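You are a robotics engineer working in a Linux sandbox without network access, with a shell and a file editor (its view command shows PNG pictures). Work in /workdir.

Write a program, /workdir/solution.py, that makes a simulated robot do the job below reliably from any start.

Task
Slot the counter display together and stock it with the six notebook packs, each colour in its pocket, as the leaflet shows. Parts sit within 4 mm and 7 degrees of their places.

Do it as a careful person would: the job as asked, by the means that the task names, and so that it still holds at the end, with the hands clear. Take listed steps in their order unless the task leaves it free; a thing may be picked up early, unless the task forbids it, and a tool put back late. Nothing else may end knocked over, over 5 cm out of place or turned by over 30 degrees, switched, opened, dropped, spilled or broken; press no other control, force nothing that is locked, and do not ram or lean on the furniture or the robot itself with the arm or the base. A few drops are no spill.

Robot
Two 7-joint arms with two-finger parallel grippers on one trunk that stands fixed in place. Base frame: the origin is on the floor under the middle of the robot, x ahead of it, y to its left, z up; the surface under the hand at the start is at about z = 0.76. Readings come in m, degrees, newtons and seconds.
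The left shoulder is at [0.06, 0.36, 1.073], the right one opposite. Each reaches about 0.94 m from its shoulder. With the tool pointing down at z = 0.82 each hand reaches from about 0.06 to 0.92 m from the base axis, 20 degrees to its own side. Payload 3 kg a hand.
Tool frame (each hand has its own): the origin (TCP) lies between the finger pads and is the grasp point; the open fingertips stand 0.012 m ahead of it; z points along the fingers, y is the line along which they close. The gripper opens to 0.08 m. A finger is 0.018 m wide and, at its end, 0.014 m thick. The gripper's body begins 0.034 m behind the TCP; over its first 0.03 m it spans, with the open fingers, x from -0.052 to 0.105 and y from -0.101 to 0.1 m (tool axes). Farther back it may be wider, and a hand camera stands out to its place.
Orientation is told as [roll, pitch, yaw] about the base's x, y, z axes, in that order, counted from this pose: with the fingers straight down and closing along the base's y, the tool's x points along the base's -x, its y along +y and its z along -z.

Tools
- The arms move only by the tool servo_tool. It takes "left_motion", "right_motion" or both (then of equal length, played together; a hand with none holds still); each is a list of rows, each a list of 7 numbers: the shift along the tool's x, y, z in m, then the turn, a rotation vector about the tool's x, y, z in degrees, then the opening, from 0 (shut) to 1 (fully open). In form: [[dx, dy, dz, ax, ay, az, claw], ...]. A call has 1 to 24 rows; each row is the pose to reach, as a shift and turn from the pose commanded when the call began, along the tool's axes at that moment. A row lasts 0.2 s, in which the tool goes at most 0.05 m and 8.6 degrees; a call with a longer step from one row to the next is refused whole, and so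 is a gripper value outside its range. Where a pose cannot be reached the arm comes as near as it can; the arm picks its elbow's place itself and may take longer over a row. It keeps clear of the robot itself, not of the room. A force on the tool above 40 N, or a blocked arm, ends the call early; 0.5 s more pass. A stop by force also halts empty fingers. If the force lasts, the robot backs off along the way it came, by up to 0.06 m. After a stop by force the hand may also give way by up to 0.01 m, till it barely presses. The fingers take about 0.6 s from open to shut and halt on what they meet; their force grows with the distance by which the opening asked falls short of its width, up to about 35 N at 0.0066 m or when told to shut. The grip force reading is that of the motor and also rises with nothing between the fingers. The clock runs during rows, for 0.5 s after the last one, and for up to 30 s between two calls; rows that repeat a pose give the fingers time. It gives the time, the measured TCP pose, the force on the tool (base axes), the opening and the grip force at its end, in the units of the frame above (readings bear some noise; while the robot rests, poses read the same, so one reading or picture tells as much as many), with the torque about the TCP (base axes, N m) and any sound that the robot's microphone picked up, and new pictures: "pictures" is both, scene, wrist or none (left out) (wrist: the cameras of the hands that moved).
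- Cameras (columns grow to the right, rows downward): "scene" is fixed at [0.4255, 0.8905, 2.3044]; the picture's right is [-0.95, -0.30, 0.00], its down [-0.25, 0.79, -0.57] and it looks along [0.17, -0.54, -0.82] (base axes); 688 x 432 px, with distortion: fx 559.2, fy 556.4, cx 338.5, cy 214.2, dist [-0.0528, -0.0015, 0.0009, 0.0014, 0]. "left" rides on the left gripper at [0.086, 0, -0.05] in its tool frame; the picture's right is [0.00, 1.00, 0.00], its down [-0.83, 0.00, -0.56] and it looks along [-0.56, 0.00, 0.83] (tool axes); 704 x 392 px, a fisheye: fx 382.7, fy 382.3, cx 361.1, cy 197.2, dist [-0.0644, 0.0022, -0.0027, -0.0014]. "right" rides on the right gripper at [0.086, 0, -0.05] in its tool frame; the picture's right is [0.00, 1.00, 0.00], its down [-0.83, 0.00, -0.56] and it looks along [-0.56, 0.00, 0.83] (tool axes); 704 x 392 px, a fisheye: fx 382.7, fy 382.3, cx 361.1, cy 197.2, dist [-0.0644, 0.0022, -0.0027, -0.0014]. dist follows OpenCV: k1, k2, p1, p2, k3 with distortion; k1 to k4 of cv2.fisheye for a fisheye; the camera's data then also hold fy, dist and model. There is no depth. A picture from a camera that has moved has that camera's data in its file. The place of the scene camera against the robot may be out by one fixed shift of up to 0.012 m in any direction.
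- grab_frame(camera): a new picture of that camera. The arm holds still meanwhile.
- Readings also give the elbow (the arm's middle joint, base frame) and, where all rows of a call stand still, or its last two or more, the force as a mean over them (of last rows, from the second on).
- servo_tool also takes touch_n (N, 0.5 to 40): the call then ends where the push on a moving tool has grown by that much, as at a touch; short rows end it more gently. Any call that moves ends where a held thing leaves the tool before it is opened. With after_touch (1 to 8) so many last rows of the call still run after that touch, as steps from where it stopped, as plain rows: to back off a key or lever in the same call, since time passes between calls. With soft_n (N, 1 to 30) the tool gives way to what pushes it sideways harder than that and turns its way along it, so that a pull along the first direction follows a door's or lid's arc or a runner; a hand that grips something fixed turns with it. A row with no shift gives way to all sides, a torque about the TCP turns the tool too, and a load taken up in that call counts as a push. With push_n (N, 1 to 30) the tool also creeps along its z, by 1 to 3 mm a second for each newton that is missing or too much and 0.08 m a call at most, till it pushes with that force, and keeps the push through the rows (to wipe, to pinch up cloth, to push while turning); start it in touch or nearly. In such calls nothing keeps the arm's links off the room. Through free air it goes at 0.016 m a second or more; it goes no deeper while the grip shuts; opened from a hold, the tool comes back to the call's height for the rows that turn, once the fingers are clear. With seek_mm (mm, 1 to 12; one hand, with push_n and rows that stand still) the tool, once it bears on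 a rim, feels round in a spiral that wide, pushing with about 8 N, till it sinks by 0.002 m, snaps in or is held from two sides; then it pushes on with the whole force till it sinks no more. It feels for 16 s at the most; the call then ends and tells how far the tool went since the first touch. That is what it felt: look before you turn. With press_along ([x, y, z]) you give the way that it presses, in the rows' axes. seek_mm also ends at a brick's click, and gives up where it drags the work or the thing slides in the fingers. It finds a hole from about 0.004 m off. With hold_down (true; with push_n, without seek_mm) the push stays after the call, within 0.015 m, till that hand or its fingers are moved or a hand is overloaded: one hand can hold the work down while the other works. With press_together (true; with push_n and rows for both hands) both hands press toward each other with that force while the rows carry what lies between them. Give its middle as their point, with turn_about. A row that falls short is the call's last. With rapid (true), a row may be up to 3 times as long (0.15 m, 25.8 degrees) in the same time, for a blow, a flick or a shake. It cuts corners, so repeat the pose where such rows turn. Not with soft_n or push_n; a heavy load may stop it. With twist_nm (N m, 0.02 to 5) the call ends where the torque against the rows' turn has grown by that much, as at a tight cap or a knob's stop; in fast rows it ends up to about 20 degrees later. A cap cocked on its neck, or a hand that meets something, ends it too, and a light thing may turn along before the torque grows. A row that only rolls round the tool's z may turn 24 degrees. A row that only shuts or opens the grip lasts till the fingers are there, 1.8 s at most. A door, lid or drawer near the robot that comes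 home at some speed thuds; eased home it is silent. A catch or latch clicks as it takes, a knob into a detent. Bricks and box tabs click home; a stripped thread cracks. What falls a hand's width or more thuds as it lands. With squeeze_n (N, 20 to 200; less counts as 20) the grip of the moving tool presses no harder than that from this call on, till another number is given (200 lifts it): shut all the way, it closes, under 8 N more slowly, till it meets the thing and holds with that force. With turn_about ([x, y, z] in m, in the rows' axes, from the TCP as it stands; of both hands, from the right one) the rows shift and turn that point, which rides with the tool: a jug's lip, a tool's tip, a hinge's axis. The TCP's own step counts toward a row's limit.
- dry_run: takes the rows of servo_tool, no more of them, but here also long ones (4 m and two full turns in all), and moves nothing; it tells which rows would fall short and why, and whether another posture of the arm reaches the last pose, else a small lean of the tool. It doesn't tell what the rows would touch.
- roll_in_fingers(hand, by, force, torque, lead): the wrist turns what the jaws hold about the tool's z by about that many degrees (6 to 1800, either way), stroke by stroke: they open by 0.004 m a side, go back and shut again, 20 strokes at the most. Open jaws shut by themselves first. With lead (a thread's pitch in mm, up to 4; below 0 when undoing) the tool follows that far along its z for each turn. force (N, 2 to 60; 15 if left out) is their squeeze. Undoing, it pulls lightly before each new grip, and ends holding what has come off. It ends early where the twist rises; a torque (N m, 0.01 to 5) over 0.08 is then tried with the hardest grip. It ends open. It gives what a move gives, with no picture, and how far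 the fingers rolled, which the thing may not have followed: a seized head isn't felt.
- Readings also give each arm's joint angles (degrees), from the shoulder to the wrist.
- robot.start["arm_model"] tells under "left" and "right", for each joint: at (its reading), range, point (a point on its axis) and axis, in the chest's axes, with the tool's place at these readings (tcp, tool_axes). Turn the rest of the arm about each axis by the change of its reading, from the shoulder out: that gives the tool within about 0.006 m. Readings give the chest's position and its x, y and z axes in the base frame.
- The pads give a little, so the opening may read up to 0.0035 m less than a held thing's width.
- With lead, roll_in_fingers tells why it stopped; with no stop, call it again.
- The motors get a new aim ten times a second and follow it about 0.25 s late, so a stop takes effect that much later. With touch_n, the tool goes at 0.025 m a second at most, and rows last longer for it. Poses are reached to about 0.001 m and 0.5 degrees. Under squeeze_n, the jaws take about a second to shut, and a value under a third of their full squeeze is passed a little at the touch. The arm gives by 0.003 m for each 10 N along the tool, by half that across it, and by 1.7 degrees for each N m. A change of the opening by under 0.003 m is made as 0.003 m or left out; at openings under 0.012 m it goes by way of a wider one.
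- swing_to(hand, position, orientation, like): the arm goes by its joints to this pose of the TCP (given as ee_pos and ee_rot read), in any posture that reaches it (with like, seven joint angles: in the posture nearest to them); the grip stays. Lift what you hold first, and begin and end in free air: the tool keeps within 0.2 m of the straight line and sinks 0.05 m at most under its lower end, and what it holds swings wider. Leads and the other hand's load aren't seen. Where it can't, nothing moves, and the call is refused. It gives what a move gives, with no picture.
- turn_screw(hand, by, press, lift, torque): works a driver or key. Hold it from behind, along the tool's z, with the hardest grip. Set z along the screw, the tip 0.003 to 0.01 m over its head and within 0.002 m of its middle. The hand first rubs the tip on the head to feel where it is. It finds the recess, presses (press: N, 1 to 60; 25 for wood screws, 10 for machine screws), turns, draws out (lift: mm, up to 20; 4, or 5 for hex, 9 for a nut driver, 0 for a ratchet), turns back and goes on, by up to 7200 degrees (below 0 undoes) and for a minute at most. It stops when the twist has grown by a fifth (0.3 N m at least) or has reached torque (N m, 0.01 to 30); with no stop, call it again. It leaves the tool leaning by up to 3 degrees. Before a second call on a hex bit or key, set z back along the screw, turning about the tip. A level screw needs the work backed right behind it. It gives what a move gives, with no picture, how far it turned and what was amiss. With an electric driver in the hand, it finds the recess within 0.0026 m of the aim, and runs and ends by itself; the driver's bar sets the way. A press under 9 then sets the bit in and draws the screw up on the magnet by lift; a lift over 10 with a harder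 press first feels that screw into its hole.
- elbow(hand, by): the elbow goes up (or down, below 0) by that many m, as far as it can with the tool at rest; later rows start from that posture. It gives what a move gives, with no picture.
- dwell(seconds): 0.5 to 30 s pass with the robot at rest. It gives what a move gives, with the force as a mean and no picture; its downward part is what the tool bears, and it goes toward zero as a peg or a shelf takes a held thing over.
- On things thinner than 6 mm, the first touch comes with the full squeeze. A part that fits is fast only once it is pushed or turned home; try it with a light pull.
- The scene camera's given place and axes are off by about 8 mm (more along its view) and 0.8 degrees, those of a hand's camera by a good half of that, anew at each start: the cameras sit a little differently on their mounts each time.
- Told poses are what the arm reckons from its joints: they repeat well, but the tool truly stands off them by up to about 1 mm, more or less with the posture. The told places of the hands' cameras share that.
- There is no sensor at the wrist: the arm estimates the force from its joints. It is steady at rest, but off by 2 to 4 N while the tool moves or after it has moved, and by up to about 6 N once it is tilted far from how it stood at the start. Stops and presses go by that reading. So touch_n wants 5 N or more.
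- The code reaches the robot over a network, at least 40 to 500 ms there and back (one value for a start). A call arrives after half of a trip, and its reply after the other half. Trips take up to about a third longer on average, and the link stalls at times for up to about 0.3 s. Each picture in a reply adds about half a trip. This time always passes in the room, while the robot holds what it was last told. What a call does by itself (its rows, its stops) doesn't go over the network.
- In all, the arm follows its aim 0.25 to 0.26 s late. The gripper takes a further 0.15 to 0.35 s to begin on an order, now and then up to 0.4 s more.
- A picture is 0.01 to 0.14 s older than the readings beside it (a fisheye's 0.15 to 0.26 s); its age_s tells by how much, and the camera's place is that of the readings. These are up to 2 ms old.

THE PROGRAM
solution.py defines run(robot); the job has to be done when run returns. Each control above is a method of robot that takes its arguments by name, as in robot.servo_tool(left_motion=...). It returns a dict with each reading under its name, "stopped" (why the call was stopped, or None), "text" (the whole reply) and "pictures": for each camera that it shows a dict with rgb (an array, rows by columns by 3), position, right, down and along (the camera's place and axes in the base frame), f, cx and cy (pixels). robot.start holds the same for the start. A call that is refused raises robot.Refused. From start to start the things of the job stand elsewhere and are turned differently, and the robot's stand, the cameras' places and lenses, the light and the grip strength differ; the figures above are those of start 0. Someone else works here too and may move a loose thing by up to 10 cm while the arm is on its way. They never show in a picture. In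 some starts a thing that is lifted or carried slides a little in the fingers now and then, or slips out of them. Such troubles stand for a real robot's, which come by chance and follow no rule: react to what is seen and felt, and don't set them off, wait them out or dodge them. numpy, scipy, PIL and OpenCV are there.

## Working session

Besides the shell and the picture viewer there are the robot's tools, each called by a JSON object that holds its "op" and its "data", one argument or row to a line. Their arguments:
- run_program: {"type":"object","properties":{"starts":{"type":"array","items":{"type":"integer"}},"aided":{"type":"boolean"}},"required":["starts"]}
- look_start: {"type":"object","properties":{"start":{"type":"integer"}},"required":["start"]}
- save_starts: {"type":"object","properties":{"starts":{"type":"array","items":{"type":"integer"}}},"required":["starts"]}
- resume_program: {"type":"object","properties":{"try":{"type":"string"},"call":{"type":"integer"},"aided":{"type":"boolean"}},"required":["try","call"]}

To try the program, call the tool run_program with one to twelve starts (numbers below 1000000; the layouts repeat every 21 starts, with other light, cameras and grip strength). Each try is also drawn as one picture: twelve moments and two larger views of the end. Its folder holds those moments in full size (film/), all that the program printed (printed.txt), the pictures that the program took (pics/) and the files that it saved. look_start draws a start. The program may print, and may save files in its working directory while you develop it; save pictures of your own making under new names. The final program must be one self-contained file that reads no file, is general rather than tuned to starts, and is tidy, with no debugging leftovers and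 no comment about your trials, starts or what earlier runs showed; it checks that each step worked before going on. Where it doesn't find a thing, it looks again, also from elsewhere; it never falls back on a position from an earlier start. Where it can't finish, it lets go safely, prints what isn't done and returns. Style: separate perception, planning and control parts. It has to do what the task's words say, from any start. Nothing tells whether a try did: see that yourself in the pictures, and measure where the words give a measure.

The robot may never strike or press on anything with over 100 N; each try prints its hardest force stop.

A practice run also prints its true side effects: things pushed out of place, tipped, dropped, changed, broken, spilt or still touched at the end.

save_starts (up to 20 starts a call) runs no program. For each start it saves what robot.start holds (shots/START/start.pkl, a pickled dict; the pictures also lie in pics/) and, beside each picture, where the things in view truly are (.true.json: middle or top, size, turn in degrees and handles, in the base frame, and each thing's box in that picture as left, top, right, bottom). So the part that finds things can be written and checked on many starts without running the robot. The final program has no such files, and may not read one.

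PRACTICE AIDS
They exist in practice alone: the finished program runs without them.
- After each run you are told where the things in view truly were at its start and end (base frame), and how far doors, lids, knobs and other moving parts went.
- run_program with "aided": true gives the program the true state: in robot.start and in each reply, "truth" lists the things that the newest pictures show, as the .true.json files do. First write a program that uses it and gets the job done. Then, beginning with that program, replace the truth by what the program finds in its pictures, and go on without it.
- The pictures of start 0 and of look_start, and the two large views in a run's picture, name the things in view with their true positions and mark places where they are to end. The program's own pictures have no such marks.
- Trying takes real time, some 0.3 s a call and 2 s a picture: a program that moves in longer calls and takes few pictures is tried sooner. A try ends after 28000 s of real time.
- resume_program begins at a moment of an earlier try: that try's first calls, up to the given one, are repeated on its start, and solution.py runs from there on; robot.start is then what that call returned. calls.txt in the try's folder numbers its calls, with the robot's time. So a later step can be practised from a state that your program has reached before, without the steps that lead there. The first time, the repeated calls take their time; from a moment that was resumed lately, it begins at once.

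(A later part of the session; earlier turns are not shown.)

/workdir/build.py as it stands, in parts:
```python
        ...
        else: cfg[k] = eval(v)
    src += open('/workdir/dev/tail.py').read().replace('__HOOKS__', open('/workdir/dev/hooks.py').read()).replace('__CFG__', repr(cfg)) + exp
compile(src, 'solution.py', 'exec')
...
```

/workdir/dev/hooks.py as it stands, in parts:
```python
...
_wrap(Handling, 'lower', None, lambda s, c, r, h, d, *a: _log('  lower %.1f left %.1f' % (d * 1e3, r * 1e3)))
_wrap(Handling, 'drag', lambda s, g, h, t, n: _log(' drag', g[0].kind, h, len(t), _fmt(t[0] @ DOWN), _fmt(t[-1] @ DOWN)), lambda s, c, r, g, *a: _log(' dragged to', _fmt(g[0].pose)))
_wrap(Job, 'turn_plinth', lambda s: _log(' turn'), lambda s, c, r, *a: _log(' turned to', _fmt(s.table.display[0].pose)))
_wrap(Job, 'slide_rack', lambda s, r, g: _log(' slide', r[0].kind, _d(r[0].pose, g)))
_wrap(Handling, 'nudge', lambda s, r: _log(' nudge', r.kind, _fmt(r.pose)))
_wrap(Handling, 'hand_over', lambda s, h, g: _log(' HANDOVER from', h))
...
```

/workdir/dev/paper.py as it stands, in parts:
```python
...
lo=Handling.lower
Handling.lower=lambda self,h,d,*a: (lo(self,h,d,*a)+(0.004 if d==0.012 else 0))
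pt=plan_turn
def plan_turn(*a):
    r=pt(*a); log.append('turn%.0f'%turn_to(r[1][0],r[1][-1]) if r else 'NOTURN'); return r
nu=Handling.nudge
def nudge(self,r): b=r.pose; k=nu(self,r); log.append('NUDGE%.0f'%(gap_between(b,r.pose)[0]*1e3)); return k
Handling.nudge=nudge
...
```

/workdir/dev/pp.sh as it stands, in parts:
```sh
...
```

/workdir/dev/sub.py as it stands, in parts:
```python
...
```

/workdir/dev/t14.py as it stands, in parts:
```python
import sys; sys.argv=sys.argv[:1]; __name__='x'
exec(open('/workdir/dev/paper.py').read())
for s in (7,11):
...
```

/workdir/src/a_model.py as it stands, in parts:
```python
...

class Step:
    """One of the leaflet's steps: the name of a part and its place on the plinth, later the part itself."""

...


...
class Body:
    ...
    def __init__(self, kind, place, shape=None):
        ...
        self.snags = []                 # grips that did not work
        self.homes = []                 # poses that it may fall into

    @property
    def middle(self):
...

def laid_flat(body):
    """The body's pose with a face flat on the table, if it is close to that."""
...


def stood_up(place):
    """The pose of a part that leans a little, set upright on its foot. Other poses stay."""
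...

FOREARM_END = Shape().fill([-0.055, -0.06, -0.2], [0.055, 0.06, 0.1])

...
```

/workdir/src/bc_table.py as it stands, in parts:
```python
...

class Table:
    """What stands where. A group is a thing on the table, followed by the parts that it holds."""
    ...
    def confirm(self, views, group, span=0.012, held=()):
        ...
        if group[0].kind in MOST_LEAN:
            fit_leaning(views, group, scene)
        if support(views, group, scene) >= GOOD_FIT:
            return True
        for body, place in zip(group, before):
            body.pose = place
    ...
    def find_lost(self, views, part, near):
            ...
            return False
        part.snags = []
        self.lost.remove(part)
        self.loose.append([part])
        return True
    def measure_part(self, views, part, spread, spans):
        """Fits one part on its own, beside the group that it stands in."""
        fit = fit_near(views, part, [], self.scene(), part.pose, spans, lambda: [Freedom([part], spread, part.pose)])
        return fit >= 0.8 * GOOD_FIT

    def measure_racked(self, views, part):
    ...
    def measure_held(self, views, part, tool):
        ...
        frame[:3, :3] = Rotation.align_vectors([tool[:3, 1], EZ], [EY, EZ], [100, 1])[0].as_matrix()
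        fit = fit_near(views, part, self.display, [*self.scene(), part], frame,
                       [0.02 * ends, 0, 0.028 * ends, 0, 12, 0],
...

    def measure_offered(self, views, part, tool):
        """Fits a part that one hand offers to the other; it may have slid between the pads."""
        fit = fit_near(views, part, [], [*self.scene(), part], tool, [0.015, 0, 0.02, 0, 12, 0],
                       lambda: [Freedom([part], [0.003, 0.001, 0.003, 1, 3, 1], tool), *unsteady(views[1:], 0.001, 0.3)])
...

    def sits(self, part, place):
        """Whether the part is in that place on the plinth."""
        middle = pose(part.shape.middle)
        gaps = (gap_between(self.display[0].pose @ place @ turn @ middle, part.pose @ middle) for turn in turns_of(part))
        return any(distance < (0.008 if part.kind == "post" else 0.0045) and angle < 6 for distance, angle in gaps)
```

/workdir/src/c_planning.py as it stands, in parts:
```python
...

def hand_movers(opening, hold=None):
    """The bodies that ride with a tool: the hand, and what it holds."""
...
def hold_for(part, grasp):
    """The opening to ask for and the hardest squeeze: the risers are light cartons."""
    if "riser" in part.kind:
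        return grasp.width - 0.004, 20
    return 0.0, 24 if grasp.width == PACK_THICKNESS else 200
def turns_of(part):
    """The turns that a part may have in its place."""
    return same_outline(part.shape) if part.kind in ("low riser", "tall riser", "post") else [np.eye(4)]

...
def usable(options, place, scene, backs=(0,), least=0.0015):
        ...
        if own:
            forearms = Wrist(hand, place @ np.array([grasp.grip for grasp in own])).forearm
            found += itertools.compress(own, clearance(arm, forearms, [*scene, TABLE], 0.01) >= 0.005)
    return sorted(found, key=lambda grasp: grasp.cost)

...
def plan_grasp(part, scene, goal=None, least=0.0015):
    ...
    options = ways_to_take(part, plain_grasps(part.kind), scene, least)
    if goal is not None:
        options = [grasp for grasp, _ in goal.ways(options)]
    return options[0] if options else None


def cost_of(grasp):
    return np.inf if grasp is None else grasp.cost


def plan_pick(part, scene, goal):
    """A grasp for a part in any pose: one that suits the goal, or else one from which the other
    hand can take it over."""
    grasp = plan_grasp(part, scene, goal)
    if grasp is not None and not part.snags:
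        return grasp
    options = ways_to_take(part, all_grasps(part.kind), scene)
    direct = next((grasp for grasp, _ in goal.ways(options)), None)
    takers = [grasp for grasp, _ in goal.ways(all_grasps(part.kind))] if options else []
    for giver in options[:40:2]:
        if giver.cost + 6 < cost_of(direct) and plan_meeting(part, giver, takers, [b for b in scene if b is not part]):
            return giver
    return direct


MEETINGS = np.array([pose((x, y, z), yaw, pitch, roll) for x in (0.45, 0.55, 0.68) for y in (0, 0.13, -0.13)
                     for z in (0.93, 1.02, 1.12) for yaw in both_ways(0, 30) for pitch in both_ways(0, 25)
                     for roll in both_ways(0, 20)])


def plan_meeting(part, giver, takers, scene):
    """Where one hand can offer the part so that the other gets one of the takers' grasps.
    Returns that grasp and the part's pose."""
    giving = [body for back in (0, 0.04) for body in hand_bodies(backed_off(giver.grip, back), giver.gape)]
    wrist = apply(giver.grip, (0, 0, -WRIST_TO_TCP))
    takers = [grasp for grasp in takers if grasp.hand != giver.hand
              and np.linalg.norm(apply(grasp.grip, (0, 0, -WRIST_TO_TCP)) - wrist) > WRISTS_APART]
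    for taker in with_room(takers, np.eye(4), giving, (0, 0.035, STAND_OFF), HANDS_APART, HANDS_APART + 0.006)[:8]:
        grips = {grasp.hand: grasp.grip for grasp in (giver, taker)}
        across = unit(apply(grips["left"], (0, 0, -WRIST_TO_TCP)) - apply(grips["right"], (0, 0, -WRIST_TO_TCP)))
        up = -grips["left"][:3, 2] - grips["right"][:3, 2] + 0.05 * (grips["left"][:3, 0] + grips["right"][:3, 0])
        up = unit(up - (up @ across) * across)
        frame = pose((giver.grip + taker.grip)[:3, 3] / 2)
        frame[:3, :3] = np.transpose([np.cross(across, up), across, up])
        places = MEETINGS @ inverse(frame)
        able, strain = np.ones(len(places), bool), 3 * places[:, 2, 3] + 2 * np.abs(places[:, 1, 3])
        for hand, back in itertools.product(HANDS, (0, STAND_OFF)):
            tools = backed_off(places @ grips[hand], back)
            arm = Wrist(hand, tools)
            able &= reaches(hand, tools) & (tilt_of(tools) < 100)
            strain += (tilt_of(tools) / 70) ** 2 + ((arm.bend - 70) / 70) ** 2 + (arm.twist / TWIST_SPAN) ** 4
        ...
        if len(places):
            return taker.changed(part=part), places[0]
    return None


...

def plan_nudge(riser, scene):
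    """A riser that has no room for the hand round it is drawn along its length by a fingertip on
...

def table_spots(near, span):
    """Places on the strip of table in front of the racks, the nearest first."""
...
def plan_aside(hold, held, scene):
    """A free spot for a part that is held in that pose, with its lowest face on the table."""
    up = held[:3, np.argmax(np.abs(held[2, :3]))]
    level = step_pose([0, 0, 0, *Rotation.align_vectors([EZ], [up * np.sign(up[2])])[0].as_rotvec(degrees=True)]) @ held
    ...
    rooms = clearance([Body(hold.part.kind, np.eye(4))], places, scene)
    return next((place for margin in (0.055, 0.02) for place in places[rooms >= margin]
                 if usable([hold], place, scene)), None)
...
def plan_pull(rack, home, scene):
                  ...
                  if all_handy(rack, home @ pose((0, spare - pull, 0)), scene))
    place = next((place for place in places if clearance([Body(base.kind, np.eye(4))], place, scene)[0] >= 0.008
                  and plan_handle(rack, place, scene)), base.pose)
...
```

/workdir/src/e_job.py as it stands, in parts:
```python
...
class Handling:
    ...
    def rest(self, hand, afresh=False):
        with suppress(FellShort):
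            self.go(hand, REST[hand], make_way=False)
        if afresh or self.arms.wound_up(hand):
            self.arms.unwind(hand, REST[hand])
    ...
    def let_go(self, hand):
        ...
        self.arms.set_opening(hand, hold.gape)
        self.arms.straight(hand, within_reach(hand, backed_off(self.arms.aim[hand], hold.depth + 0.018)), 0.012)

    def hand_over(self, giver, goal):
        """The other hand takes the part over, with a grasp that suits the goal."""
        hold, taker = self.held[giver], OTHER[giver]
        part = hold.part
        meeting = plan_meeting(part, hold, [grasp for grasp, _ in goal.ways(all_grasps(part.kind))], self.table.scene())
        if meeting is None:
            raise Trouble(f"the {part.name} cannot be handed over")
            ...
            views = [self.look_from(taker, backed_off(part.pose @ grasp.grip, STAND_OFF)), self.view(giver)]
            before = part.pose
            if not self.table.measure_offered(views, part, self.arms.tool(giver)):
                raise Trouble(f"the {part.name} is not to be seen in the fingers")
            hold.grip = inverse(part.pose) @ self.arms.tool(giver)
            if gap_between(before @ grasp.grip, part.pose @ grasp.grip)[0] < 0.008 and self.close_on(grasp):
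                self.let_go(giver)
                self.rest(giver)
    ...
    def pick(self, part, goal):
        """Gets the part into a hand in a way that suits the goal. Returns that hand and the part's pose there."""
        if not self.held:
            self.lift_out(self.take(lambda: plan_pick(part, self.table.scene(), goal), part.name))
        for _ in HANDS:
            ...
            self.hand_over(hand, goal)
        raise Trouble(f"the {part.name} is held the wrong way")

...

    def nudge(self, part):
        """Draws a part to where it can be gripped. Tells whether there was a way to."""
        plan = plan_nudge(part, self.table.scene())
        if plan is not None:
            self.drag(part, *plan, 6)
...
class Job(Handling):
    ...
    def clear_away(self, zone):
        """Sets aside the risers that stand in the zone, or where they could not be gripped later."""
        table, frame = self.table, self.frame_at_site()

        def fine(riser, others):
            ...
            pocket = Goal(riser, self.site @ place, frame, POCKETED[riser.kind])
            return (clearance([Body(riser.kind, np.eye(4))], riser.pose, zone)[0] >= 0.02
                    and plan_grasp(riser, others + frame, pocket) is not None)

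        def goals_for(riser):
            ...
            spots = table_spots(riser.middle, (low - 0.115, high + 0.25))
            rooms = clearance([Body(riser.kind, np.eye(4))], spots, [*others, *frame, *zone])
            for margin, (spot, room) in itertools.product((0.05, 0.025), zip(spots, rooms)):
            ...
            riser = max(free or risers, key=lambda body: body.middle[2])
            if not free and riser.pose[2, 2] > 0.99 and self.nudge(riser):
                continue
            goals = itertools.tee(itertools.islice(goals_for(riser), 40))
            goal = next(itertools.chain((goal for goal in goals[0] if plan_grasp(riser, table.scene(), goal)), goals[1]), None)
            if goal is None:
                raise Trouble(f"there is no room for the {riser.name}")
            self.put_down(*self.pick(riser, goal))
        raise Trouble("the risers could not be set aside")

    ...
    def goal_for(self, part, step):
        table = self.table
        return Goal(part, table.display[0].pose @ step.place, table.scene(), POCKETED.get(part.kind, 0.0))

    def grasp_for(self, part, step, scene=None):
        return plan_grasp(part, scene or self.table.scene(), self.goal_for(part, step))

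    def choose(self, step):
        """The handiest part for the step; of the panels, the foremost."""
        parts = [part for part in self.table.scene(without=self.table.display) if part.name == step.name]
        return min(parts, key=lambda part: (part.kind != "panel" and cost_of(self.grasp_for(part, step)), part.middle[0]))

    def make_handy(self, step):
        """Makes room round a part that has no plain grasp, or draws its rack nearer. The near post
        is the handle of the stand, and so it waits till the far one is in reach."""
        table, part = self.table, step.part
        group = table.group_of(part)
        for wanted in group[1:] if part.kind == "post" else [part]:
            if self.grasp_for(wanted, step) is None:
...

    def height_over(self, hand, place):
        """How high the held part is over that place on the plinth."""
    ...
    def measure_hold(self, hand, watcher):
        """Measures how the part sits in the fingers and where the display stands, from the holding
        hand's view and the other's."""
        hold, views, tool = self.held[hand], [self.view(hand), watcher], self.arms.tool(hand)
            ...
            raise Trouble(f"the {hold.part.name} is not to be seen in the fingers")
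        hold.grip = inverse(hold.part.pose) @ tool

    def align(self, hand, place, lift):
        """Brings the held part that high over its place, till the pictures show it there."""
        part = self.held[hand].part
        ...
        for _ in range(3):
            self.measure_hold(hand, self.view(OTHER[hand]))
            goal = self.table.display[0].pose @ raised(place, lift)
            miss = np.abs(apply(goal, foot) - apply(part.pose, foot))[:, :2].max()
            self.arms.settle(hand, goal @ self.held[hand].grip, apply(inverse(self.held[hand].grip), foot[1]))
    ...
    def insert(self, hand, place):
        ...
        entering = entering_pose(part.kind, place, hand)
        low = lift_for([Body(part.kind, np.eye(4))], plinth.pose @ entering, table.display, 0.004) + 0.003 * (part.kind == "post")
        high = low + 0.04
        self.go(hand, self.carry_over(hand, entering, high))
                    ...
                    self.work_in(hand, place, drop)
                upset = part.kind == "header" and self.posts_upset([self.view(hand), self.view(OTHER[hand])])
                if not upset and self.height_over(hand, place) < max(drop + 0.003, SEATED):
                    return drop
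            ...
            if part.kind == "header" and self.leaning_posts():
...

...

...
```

View /workdir/v/a.png

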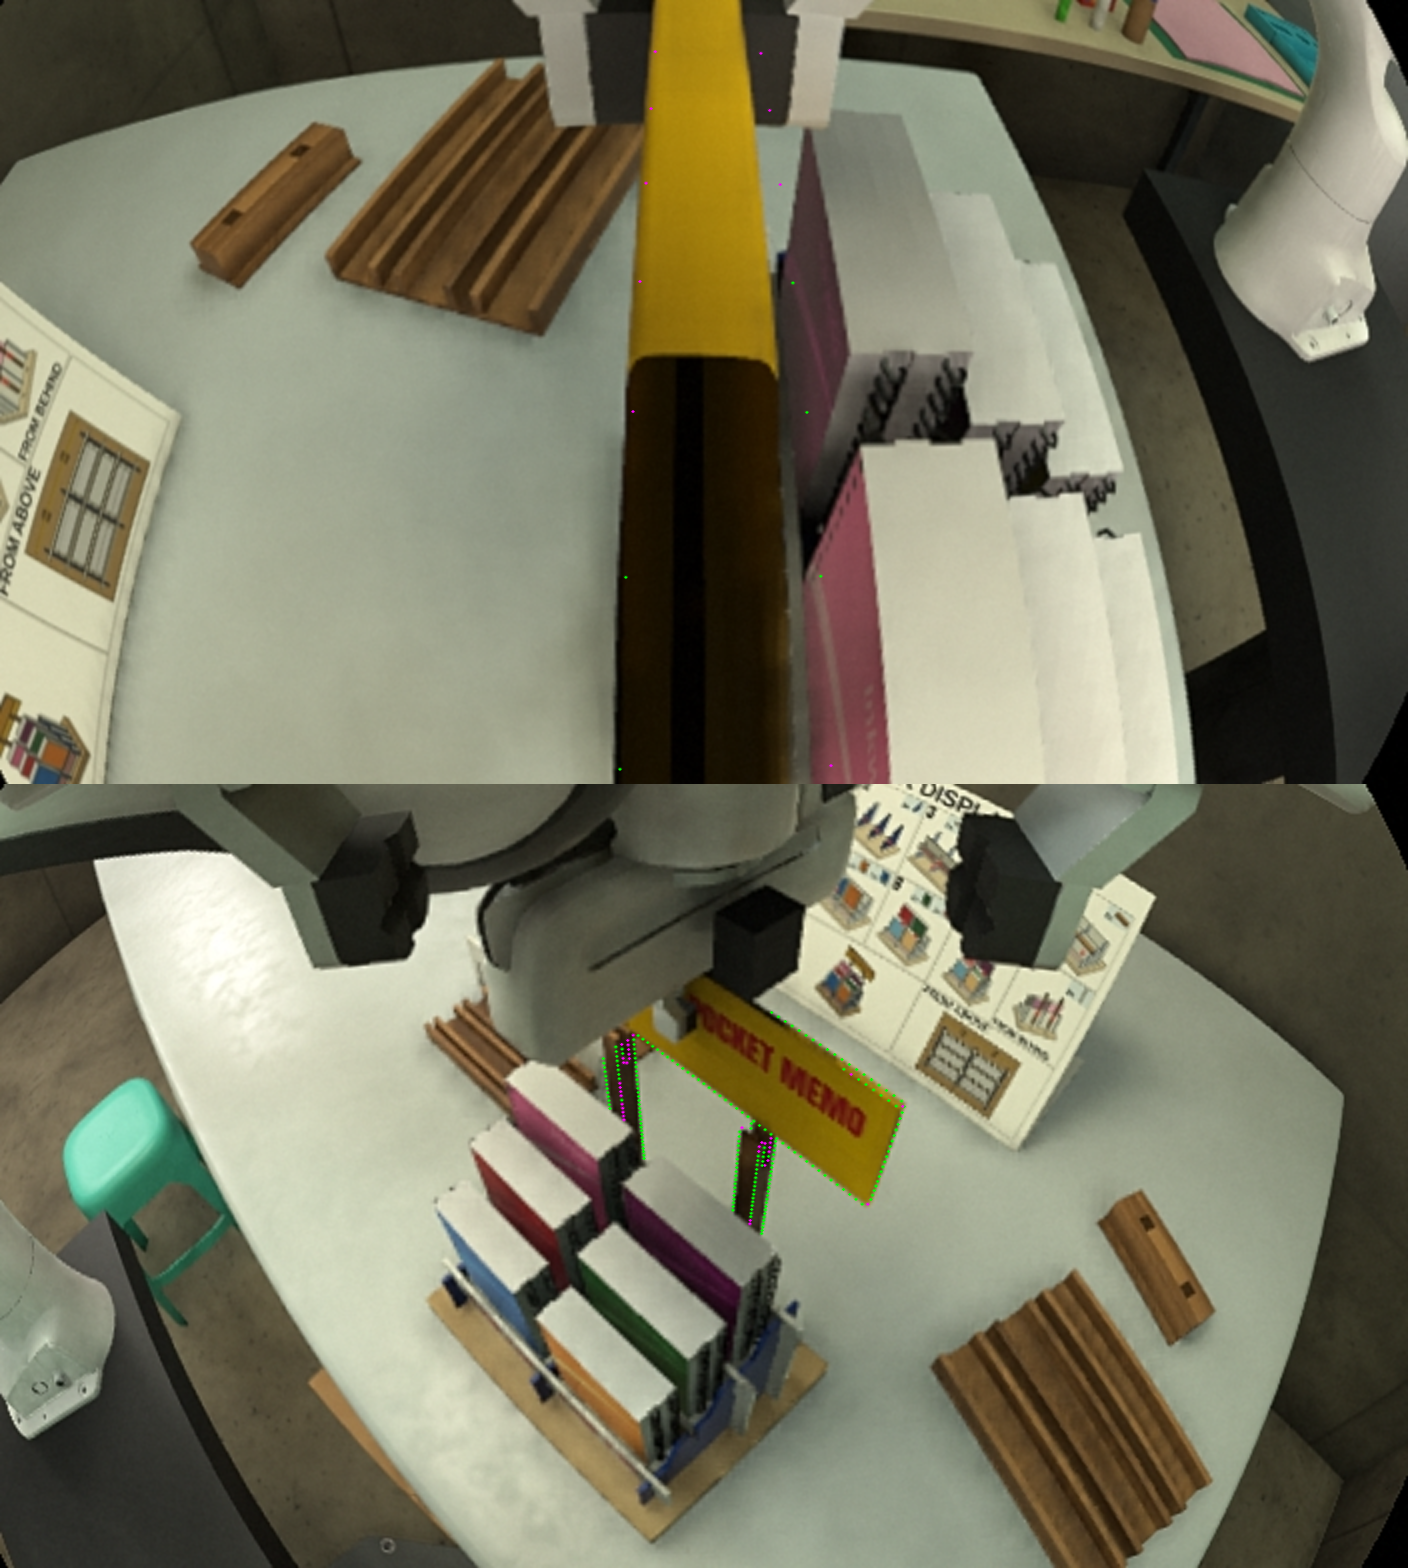

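```bash
cd /workdir && cp -r src src_029a && cat > /tmp/e2.py <<'EOF'
exec(open('/workdir/dev/sub.py').read())
# ---- model
between(A,'def laid_flat(body):','def stood_up(place):','''def come_to_rest(shape, place):
    """The pose on the table that a thing tips into from this one."""
    up = place[:3, np.argmax(np.abs(place[2, :3]) / shape.size)]
    turn = Rotation.align_vectors([EZ], [up * np.sign(up[2])])[0].as_rotvec(degrees=True)
    middle = pose(apply(place, shape.middle))
    place = middle @ step_pose([0, 0, 0, *turn]) @ inverse(middle) @ place
    return raised(place, TABLE_Z - apply(place, shape.corners)[:, 2].min())


def laid_flat(body):
    """The body's pose with a face flat on the table, if it is close to that."""
    place, middle = come_to_rest(body.shape, body.pose), pose(body.shape.middle)
    distance, angle = gap_between(place @ middle, body.pose @ middle)
    return place if distance < 0.003 and angle < 4 else None


''')
sub(A,'''        self.homes = []                 # poses that it may fall into
''','''        self.homes = []                 # poses that it may fall into
        self.reversible = kind == "post" or "riser" in kind
''')
sub(A,'FOREARM_END = Shape().fill([-0.055, -0.06, -0.2], [0.055, 0.06, 0.1])','LOWER_ARM = Shape().fill([-0.055, -0.06, -0.36], [0.055, 0.06, 0.1])')
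sub(A,'''class Step:''','''def over_slots(place, posts):
    """The header's pose, shifted and turned so that it passes through the slots of both posts."""
    left, right = sorted(tuple(apply(inverse(place) @ post.pose, POST_LENGTH * EZ)) for post in posts)
    return place @ pose((0, (left[1] + right[1]) / 2, 0), np.degrees((right[1] - left[1]) / (right[0] - left[0])))


class Step:''')
# ---- table
sub(T,'''            fit_leaning(views, group, scene)
        if support''','''            fit_leaning(views, group, scene)
        if len(group) == 1 and flat is not None:
            fit_shifted(views, group[0], [body for body in scene if body is not group[0]])
        if support''')
sub(T,'''class Table:''','''def fit_shifted(views, body, others):
    """A plain block that was moved along its edges still fits by halves where it was."""
    before, fit = body.pose, support(views, [body], others)
    if fit < 0.75:
        shifts = itertools.product((-0.06, 0, 0.06), repeat=2)
        hunt(views, [body], others, [pose((x, y, 0)) @ before for x, y in shifts], 0.03, 12)
        if support(views, [body], others) < max(fit + 0.12, 0.65) or room_for(body, body.pose, others)[0] < -0.003:
            body.pose = before


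class Table:''')
sub(T,'''        part.snags = []
''','''        part.snags = []
        part.reversible |= part.kind in BOARD_HEIGHT and part.kind not in PRINTED
''')
between(T,'''        fit = fit_near(views, part, self.display, [*self.scene(), part], frame,''','''    def measure_offered''','''
        def freedoms():
            return [Freedom([part], [0.001 + 0.002 * ends, 0.0004, 0.003 * ends, 0.1, 3, 0.1], frame),
                    Freedom(self.display, [0.002, 0.002, 0.001, 0.15, 0.15, 0.5], self.display[0].pose),
                    *unsteady(views[1:], 0.001, 0.3)]

        return any(fit_near(views, part, self.display, [*self.scene(), part], frame,
                            scale * np.array([0.02 * ends, 0, 0.028 * ends, 0, 12, 0]), freedoms) >= 0.8 * GOOD_FIT
                   for scale in (1, 2.5))

    def measure_posts(self, views):
        """Measures afresh how the posts stand on the display, and returns them."""
        posts = [part for part in self.display if part.kind == "post"]
        for post in posts:
            self.measure_fitted(views, post)
        return posts

''')
between(T,'''        fit = fit_near(views, part, [], [*self.scene(), part], tool, [0.015''','''    def sits''','''        return any(fit_near(views, part, [], [*self.scene(), part], tool, scale * np.array([0.015, 0, 0.02, 0, 12, 0]),
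                            lambda: [Freedom([part], [0.003, 0.001, 0.003, 1, 3, 1], tool), *unsteady(views[1:], 0.001, 0.3)])
                   >= 0.8 * GOOD_FIT for scale in (1, 2.5))

''')
sub(T,'''        fit = fit_near(views, part, [], self.scene(), part.pose, spans, lambda: [Freedom([part], spread, part.pose)])
        return fit >= 0.8 * GOOD_FIT
''','''        before = part.pose
        fit = fit_near(views, part, [], self.scene(), before, spans, lambda: [Freedom([part], spread, part.pose)])
        if fit < 0.8 * GOOD_FIT:
            part.pose = before
        return part.pose is not before
''')
sub(S,'''    middle, body = pose(part.shape.middle), [Body(part.kind, np.eye(4))]
''','''    middle = pose(part.shape.middle)
''')
sub(S,'clearance(body, part.pose, [*scene, TABLE])[0]','room_for(part, part.pose, [*scene, TABLE])[0]')
# ---- planning
sub(C,'''def hand_movers(opening''','''def room_for(body, places, scene, most=0.06):
    """The room that a body would have in each of these places."""
    return clearance([Body(body.kind, np.eye(4), body.shape)], places, scene, most)


def hand_movers(opening''')
sub(C,'''same_outline(part.shape) if part.kind in ("low riser", "tall riser", "post") else''','''same_outline(part.shape) if part.reversible else''')
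sub(C,'FOREARM_END','LOWER_ARM')
sub(C,'''            forearms = Wrist(hand, place @ np.array([grasp.grip for grasp in own])).forearm
            found += itertools.compress(own, clearance(arm, forearms, [*scene, TABLE], 0.01) >= 0.005)
''','''            tools = place @ np.array([grasp.grip for grasp in own])
            rooms = [clearance(arm, Wrist(hand, backed_off(tools, back)).forearm, [*scene, TABLE], 0.01)
                     for back in {0, max(backs)}]
            found += itertools.compress(own, np.min(rooms, axis=0) >= 0.005)
''')
between(C,'def plan_pick(part, scene, goal):','MEETINGS = ','''def plan_pick(part, scene, goal):
    """A grasp for a part in any pose: one that suits the goal, or else one that leads to such a grasp
    by way of the table or of the other hand."""
    grasp = plan_grasp(part, scene, goal)
    if grasp is not None and not part.snags:
        return grasp
    options, others = ways_to_take(part, all_grasps(part.kind), scene), [body for body in scene if body is not part]
    direct = next((grasp for grasp, _ in goal.ways(options)), None)
    options = [grasp for grasp in options if grasp.cost + 6 < cost_of(direct)]
    if not options:
        return direct
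    takers = [grasp for grasp, _ in goal.ways(all_grasps(part.kind))]
    givers = options[:6] + options[6::1 + len(options) // 30]
    ways = itertools.chain((grasp for stop in plan_stops(part, goal, others) for grasp, _ in stop.ways(options)),
                           (giver for giver in givers if any(meetings(giver, takers, others))),
                           (giver for giver in givers[:12] if any(relays(giver, takers, others))))
    return next(ways, direct)


def plan_stops(part, goal, scene):
    """The ways to stand a riser or a pack on the table for a new grip: first those from which it can
    go to the goal, then those from which it can go to one of these."""
    turns = [pose()] * (part.kind in POCKETED) + [pose(roll=90), pose(pitch=90), pose(pitch=90) @ pose(roll=90)] * ("riser" in part.kind)
    spots = [spot for spot in table_spots(np.array([0.5, 0, TABLE_Z]), (-0.45, 0.45)) if not yaw_of(spot)]
    rooms = clearance([Body("spot", np.eye(4), Shape().block(0.1, 0.1, 0.15))], spots, scene, 0.1)
    sides = np.array([spot[1, 3] for spot in spots])
    spots = [spots[np.argmax(np.where(side * sides > 0.1, rooms, -1) - 0.01 * np.abs(sides))] for side in SIDE.values()]
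    places = [come_to_rest(part.shape, spot @ pose(yaw=yaw) @ turn @ pose(-part.shape.middle))
              for spot in spots for turn in turns for yaw in range(0, 180 if part.reversible else 360, 45)]
    stops = [Goal(part, place, scene) for place in places if room_for(part, place, scene)[0] >= 0.015]

    def grips(stop):
        return {(grasp.hand, grasp.grip.tobytes()): grasp.cost
                for grasp, _ in stop.ways(all_grasps(part.kind), least=0.0015 + 0.003 * (stop is not goal))[::-1]}

    offers, found = {stop: grips(stop) for stop in stops}, []
    wanted = grips(goal) if stops else {}
    for _ in range(2):
        costs = {stop: min((cost + wanted[key] for key, cost in offer.items() if key in wanted), default=np.inf)
                 for stop, offer in offers.items() if stop not in found}
        level = sorted((stop for stop in costs if costs[stop] < np.inf), key=costs.get)
        wanted = {key: cost + costs[stop] for stop in level[::-1] for key, cost in offers[stop].items()}
        found += level
    return found


''')
between(C,'def plan_meeting(part, giver, takers, scene):','    giving = [','''def meetings(giver, takers, scene):
    """The ways in which one hand can offer its part so that the other gets one of the takers' grasps:
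    each as that grasp and the part's pose."""
    part = giver.part
''')
sub(C,'''    for taker in with_room(takers, np.eye(4), giving, (0, 0.035, STAND_OFF), HANDS_APART, HANDS_APART + 0.006)[:8]:
''','''    takers = with_room(takers, np.eye(4), giving, (0, 0.035, STAND_OFF), HANDS_APART, HANDS_APART + 0.006)
    for taker in takers[:6] + takers[6::1 + len(takers) // 14]:
''')
sub(C,'''            return taker.changed(part=part), places[0]
    return None
''','''            yield taker.changed(part=part), places[0]


def relays(giver, takers, scene):
    """The meetings after which the first hand can take the part back with one of the takers' grasps."""
    firm = [grasp for grasp in all_grasps(giver.part.kind) if grasp.depth > 0.02]
    return (meeting for meeting in meetings(giver, firm, scene) if any(meetings(meeting[0], takers, scene)))
''')
between(C,'def plan_nudge(riser, scene):','def table_spots','''def plan_nudge(part, scene, handy):
    """A part that cannot be gripped where it lies is drawn by a fingertip on its top, to a place
    where it is handy. Returns the hand and its poses."""
    others, flat = [body for body in scene if body is not part], come_to_rest(part.shape, part.pose)
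    sizes, room = np.abs(flat[:3, :3]) * part.shape.size, min(0.008, room_for(part, part.pose, others)[0] - 0.001)
    ways = [pose(yaw=yaw)[:3, :3] @ flat[:3, np.argmin(np.abs(flat[2, :3]) - 0.1 * part.shape.size)] for yaw in range(0, 360, 30)]
    ways = [way for way in ways if np.max(np.abs(way @ flat[:3, :3]) / part.shape.size) * sizes[2].sum() < 0.62]
    over = part.middle + 0.3 * EZ
    top = over + (FINGER_TIP - 0.6 * free_share(over, (over - 0.6 * EZ)[None], part, 0.003)[0] - 0.003) * EZ
    for distance, way in itertools.product((0.02, 0.04, 0.06, 0.08, 0.11, 0.14, 0.18, 0.23), ways):
        shifts = np.array([pose(way * distance * share) for share in np.linspace(0, 1, 11)])
        moved = copy.copy(part)
        moved.pose = shifts[-1] @ flat
        if (moved.middle[0] < TABLE_FRONT or room_for(part, shifts @ part.pose, others).min() < room
                or room_for(part, moved.pose, others)[0] < 0.008):
            continue
        for hand, tilt, yaw in itertools.product(sorted(HANDS, key=lambda h: -SIDE[h] * top[1]), (0, 15, 30), range(0, 360, 30)):
            path = shifts @ tool_pose(top, yaw, -tilt)
            if reaches(hand, path).all() and clearance(hand_movers(0), path, others).min() >= 0.008:
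                if handy(moved, others):
                    return hand, list(path)
                break
    return None


''')
between(C,'''    up = held[:3, np.argmax(np.abs(held[2, :3]))]''','''    return next((place for margin in (0.055''','''    level = come_to_rest(hold.part.shape, held)
    middle = apply(level, hold.part.shape.middle)
    places = np.array(table_spots(middle, (-0.6, 0.6))) @ pose((-middle[0], -middle[1], -TABLE_Z)) @ level
    rooms = room_for(hold.part, places, scene)
''')
sub(C,'clearance([Body(base.kind, np.eye(4))], place, scene)[0]','room_for(base, place, scene)[0]')
# ---- job
between(J,'''        meeting = plan_meeting(part, hold,''','''        if meeting is None:''','''        takers, scene = [grasp for grasp, _ in goal.ways(all_grasps(part.kind))], self.table.scene()
        meeting = next(itertools.chain(meetings(hold, takers, scene), relays(hold, takers, scene)), None)
''')
sub(J,'"""The other hand takes the part over, with a grasp that suits the goal."""','"""The other hand takes the part over, with a grasp that suits the goal or leads to one that does."""')
between(J,'''        if not self.held:
            self.lift_out(self.take(lambda: plan_pick''','''        raise Trouble(f"the {part.name} is held the wrong way")''','''        table = self.table
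        for _ in range(5):
            if not self.held:
                if [part] in table.loose and plan_pick(part, table.scene(), goal) is None:
                    self.nudge(part, lambda moved, others: plan_pick(moved, others, goal))
                self.lift_out(self.take(lambda: plan_pick(part, table.scene(), goal), part.name))
            (hand, hold), = self.held.items()
            for _, place in goal.ways([hold], least=0.0):
                return hand, place
            stops = (place for stop in plan_stops(part, goal, table.scene()) for _, place in stop.ways([hold], least=0.0))
            place = next(stops, None)
            if place is None:
                self.hand_over(hand, goal)
            else:
                self.put_down(hand, place)
''')
sub(J,'''    def nudge(self, part):
        """Draws a part to where it can be gripped. Tells whether there was a way to."""
        plan = plan_nudge(part, self.table.scene())
''','''    def nudge(self, part, handy):
        """Draws a part to a place where it is handy. Tells whether there was a way to."""
        plan = plan_nudge(part, self.table.scene(), handy)
''')
sub(J,'''        table, frame = self.table, self.frame_at_site()
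''','''        table, frame, left = self.table, self.frame_at_site(), []
''')
sub(J,'''            return (clearance([Body(riser.kind, np.eye(4))], riser.pose, zone)[0] >= 0.02
                    and plan_grasp(riser, others + frame, pocket) is not None)
''','''            return room_for(riser, riser.pose, zone)[0] >= 0.02 and plan_grasp(riser, others + frame, pocket) is not None
''')
sub(J,'clearance([Body(riser.kind, np.eye(4))], spots, [*others, *frame, *zone])','room_for(riser, spots, [*others, *frame, *zone])')
sub(J,'''if "riser" in part.kind
                      and not fine''','''if "riser" in part.kind and part not in left
                      and not fine''')
sub(J,'''            if not free and riser.pose[2, 2] > 0.99 and self.nudge(riser):
                continue
''','''            if not free and riser.pose[2, 2] > 0.99 and self.nudge(riser, functools.partial(plan_grasp, least=0.008)):
                continue
''')
sub(J,'''            if goal is None:
                raise Trouble(f"there is no room for the {riser.name}")
            self.put_down(*self.pick(riser, goal))
''','''            if goal is not None:
                self.put_down(*self.pick(riser, goal))
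            elif room_for(riser, riser.pose, zone)[0] >= 0.005:
                left.append(riser)
            else:
                raise Trouble(f"there is no room for the {riser.name}")
''')
between(J,'''        for wanted in group[1:] if part.kind == "post" else [part]:''','''    def height_over''','''        if group in table.loose:
            if plan_pick(part, table.scene(), self.goal_for(part, step)) is None:
                self.clear_away([Body("reach", pose(part.middle), Shape().block(0.2, 0.2, 0.1, -0.1))])
            return
        for wanted in group[1:] if part.kind == "post" else [part]:
            if self.grasp_for(wanted, step) is None:
                grasp = self.grasp_for(wanted, step, [*table.display, *table.racked])
                if grasp is None:
                    self.pull_rack(group)
                else:
                    self.clear_away(hand_bodies(wanted.pose @ grasp.grip, FULL_OPENING))

''')
sub(J,'''        hold.grip = inverse(hold.part.pose) @ tool

''','''        hold.grip = inverse(hold.part.pose) @ tool
        return views

''')
sub(J,'''hand's view and the other's."""''','''hand's view and the other's. Returns these views."""''')
sub(J,'''            self.measure_hold(hand, self.view(OTHER[hand]))
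            goal = self.table.display[0].pose @ raised(place, lift)
''','''            views = self.measure_hold(hand, self.view(OTHER[hand]))
            goal = self.table.display[0].pose @ raised(place, lift)
            if part.kind == "header":
                goal = over_slots(goal, self.table.measure_posts(views))
''')
sub(J,'lift_for([Body(part.kind, np.eye(4))], plinth.pose @ entering, table.display, 0.004) + 0.003 * (part.kind == "post")','lift_for([Body(part.kind, np.eye(4))], plinth.pose @ entering, table.display, 0.004)\n        low += 0.003 * (part.kind == "post")')
between(J,'''                upset = part.kind == "header"''','''            self.arms.straight(hand, raised(self.arms.aim[hand], high''','''                if part.kind == "header":
                    table.measure_posts([self.view(hand), self.view(OTHER[hand])])
                if self.height_over(hand, place) < max(drop + 0.003, SEATED) and not self.in_way_of(part):
                    return drop
''')
sub(J,'''            if part.kind == "header" and self.leaning_posts():
''','''            if self.in_way_of(part):
''')
between(J,'    def leaning_posts(self):','    def true_up','''    def in_way_of(self, part):
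        """The steps whose posts lean too much for this part, if it is the header."""
        return [step for step in self.steps if part.kind == "header" and step.name == "post" and leans(step.part)]

''')
between(J,'''        if step not in self.steps_left():
            return
        for hand in HANDS:''','''        hand, place = self.pick(step.part, self.goal_for''','''        if [step] != self.steps_left()[:1]:
            return
        if step.part is None:
            step.part = self.choose(step)
        for hand in HANDS:
            if hand in self.held and self.held[hand].part is not step.part:
                self.put_aside(hand)
            if hand not in self.held and self.arms.wound_up(hand):
                self.rest(hand)
        for leaning in self.in_way_of(step.part):
            self.true_up(leaning)
        if self.in_way_of(step.part):
            raise Trouble("a post leans")
        if not self.held:
            self.make_handy(step)
''')
sub(J,'''        self.arms.straight(hand, within_reach(hand, backed_off(self.arms.aim[hand], hold.depth + 0.018)), 0.012)
''','''        with suppress(FellShort):
            self.arms.straight(hand, within_reach(hand, backed_off(self.arms.aim[hand], hold.depth + 0.018)), 0.012)
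''')
EOF
python /tmp/e2.py && python - <<'EOF'
exec(open('/workdir/dev/sub.py').read())
H='/workdir/dev/hooks.py'; P='/workdir/dev/paper.py'
between(H,"_wrap(Handling, 'drag'","_wrap(Job, 'slide_rack'","""_wrap(Handling, 'drag', lambda s, g, h, t, n: _log(' drag', g.kind, h, len(t), _fmt(t[0] @ DOWN), _fmt(t[-1] @ DOWN)), lambda s, c, r, g, *a: _log(' dragged to', _fmt(g.pose)))
_wrap(Job, 'carry_plinth', lambda s, p: _log(' carry', _fmt(p[1][0]), _fmt(p[1][-1])), lambda s, c, r, *a: _log(' carried to', _fmt(s.table.display[0].pose)))
_wrap(Job, 'true_up', lambda s, st: _log(' TRUEUP', _rel(s.table, st.part)), lambda s, c, r, st: _log(' trued', _rel(s.table, st.part)))
_wrap(Table, 'measure_posts', None, lambda s, c, r, v: _log('  posts', *[_rel(s, p) for p in r]))
_fs = fit_shifted
def fit_shifted(views, body, others):
    b = body.pose; _fs(views, body, others)
    if body.pose is not b: _log('  SHIFTED', body.kind, _d(b, body.pose))
""")
sub(H,"lambda s, r: _log(' nudge'","lambda s, r, k: _log(' nudge'")
between(P,"pt=plan_turn","nu=Handling.nudge","""pt=plan_carry
def plan_carry(*a):
    r=pt(*a); log.append('carry%.0f/%.0f'%(turn_to(r[1][0],r[1][-1]),1e3*gap_between(r[1][0],r[1][-1])[0]) if r else 'NOCARRY'); return r
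Table.track=lambda *a: None
""")
sub(P,"def nudge(self,r): b=r.pose; k=nu(self,r);","def nudge(self,r,f): b=r.pose; k=nu(self,r,f);")
EOF
time bash dev/pp.sh
```

```text
0 [ 0.53 -0.05] tr:r0d40 lr:l0d24 dr20 dr20 dr20 dr20 dr20 dr20 dr20 dr20 dr20 dr20 TROUBLE the plinth could not be brought within reach | 116 6s
1 [ 0.53 -0.06] lr:r0d13 lr:l0d13 dr20 dr20 dr20 dr20 dr20 dr20 dr20 dr20 dr20 dr20 TROUBLE the plinth could not be brought within reach | 117 5s
2 [ 0.53 -0.06] tr:r0d40 tr:r0d40 lr:l0d13 dr20 dr20 dr20 dr20 dr20 dr20 dr20 dr20 dr20 dr20 TROUBLE the plinth could not be brought within reach | 131 5s
3 [ 0.53 -0.07] tr:r0d40 lr:r0d24 dr20 dr20 dr20 dr20 dr20 dr20 dr20 dr20 dr20 dr20 TROUBLE the plinth could not be brought within reach | 115 5s
4 [0.53 0.03] tr:r0d40 lr:l0d13 dl20 dl20 dl20 dl20 dl20 dl20 dl20 dl20 dl20 dl20 TROUBLE the plinth could not be brought within reach | 113 5s
5 [ 0.53 -0.  ] tr:l0d40 lr:l-30d24 dr11 NUDGE0 dr11 NUDGE0 dr11 NUDGE0 dr11 NUDGE0 dr11 NUDGE0 dr11 NUDGE0 dr11 NUDGE0 dr11 NUDGE0 dr11 NUDGE0 dr11 NUDGE0 TROUBLE the risers could not be set aside | 115 4s
6 [ 0.53 -0.1 ] tr:r0d40 lr:l0d24 lr:l0d24 dr20 dr20 dr20 dr20 dr20 dr20 dr20 dr20 dr20 dr20 TROUBLE the plinth could not be brought within reach | 129 6s
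7 [ 0.53 -0.06] tr:r0d40 lr:r0d24 lr:r0d24p20u dr20 dr20 dr20 dr20 dr20 dr20 dr20 dr20 dr20 dr20 TROUBLE the plinth could not be brought within reach | 127 6s
8 [ 0.53 -0.02] lr:l0d24 lr:r0d24 dr20 dr20 dr20 dr20 dr20 dr20 dr20 dr20 dr20 dr20 TROUBLE the plinth could not be brought within reach | 117 5s
9 [ 0.53 -0.06] tr:r0d40 lr:r0d24 dr20 dr20 dr20 dr20 dr20 dr20 dr20 dr20 dr20 dr20 TROUBLE the plinth could not be brought within reach | 117 5s
10 [0.53 0.07] tr:r0d40 lr:l0d24 dl20 dl20 dl20 dl20 dl20 dl20 dl20 dl20 dl20 dl20 TROUBLE the plinth could not be brought within reach | 116 4s
11 [ 0.53 -0.09] tr:r0d40 lr:l0d24 lr:l0d24 dr11 NUDGE0 dr11 NUDGE0 dr11 NUDGE0 dr11 NUDGE0 dr11 NUDGE0 dr11 NUDGE0 dr11 NUDGE0 dr11 NUDGE0 dr11 NUDGE0 TROUBLE the risers could not be set aside | 117 6s
12 [0.53 0.03] tr:r0d40 lr:l0d24 lr:l0d24 dl20 dl20 dl20 dl20 dl20 dl20 dl20 dl20 dl20 dl20 TROUBLE the plinth could not be brought within reach | 125 5s
13 [0.53 0.04] tr:l0d40 lr:r0d24 lr:l0d13 dl20 dl20 dl20 dl20 dl20 dl20 dl20 dl20 dl20 dl20 TROUBLE the plinth could not be brought within reach | 126 5s
14 [0.53 0.05] tr:l0d40 lr:r0d24 lr:r0d24 dr11 NUDGE0 dr11 NUDGE0 dr11 NUDGE0 dr11 NUDGE0 dr11 NUDGE0 dr11 NUDGE0 dr11 NUDGE0 dr11 NUDGE0 dr11 NUDGE0 TROUBLE the risers could not be set aside | 119 6s
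15 [ 0.53 -0.08] tr:r0d40 lr:l0d24 lr:r0d13p20u dr20 dr20 dr20 dr20 dr20 dr20 dr20 dr20 dr20 dr20 TROUBLE the plinth could not be brought within reach | 127 5s
16 [ 0.53 -0.07] tr:r0d40 lr:l0d13 lr:r0d24 dr20 dr20 dr20 dr20 dr20 dr20 dr20 dr20 dr20 dr20 TROUBLE the plinth could not be brought within reach | 126 6s
17 [0.53 0.05] lr:r0d24 dl20 dl20 dl20 dl20 dl20 dl20 dl20 dl20 dl20 dl20 TROUBLE the plinth could not be brought within reach | 102 4s
18 [0.53 0.03] lr:l0d24 lr:r0d24 dl11 NUDGE0 dl11 NUDGE0 dl11 NUDGE0 dl11 NUDGE0 dl11 NUDGE0 dl11 NUDGE0 dl11 NUDGE0 dl11 NUDGE0 dl11 NUDGE0 dl11 NUDGE0 TROUBLE the risers could not be set aside | 124 9s
19 [ 0.53 -0.1 ] tr:r0d40 lr:l0d24 lr:l0d24 dr20 dr20 dr20 dr20 dr20 dr20 dr20 dr20 dr20 dr20 TROUBLE the plinth could not be brought within reach | 128 5s
real	0m57.533s
user	1m42.949s
sys	0m0.427s
```

```bash
cd /workdir && sed -i 's/(0.004 if d==0.012 else 0)/(0.004 if d in (0.012,0.016) else 0)/' dev/paper.py && time bash dev/pp.sh
```

```text
Traceback (most recent call last):
  File "/workdir/dev/paper.py", line 79, in <module>
    try: job.work(); job.finish()
         ~~~~~~~~^^
  File "solution", line 2874, in work
  File "solution", line 2865, in persist
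  File "solution", line 2541, in bring_plinth
  File "solution", line 2559, in carry_plinth
  File "solution", line 2438, in hover
  File "solution", line 2207, in rest
  File "solution", line 2103, in unwind
  File "solution", line 2039, in call
AttributeError: 'Fake' object has no attribute 'swing_to'
Traceback (most recent call last):
  File "/workdir/dev/paper.py", line 79, in <module>
    try: job.work(); job.finish()
         ~~~~~~~~^^
  File "solution", line 2874, in work
  File "solution", line 2865, in persist
  File "solution", line 2541, in bring_plinth
  File "solution", line 2559, in carry_plinth
  File "solution", line 2438, in hover
  File "solution", line 2207, in rest
  File "solution", line 2103, in unwind
  File "solution", line 2039, in call
AttributeError: 'Fake' object has no attribute 'swing_to'
real	0m4.182s
user	0m7.188s
sys	0m0.140s
```

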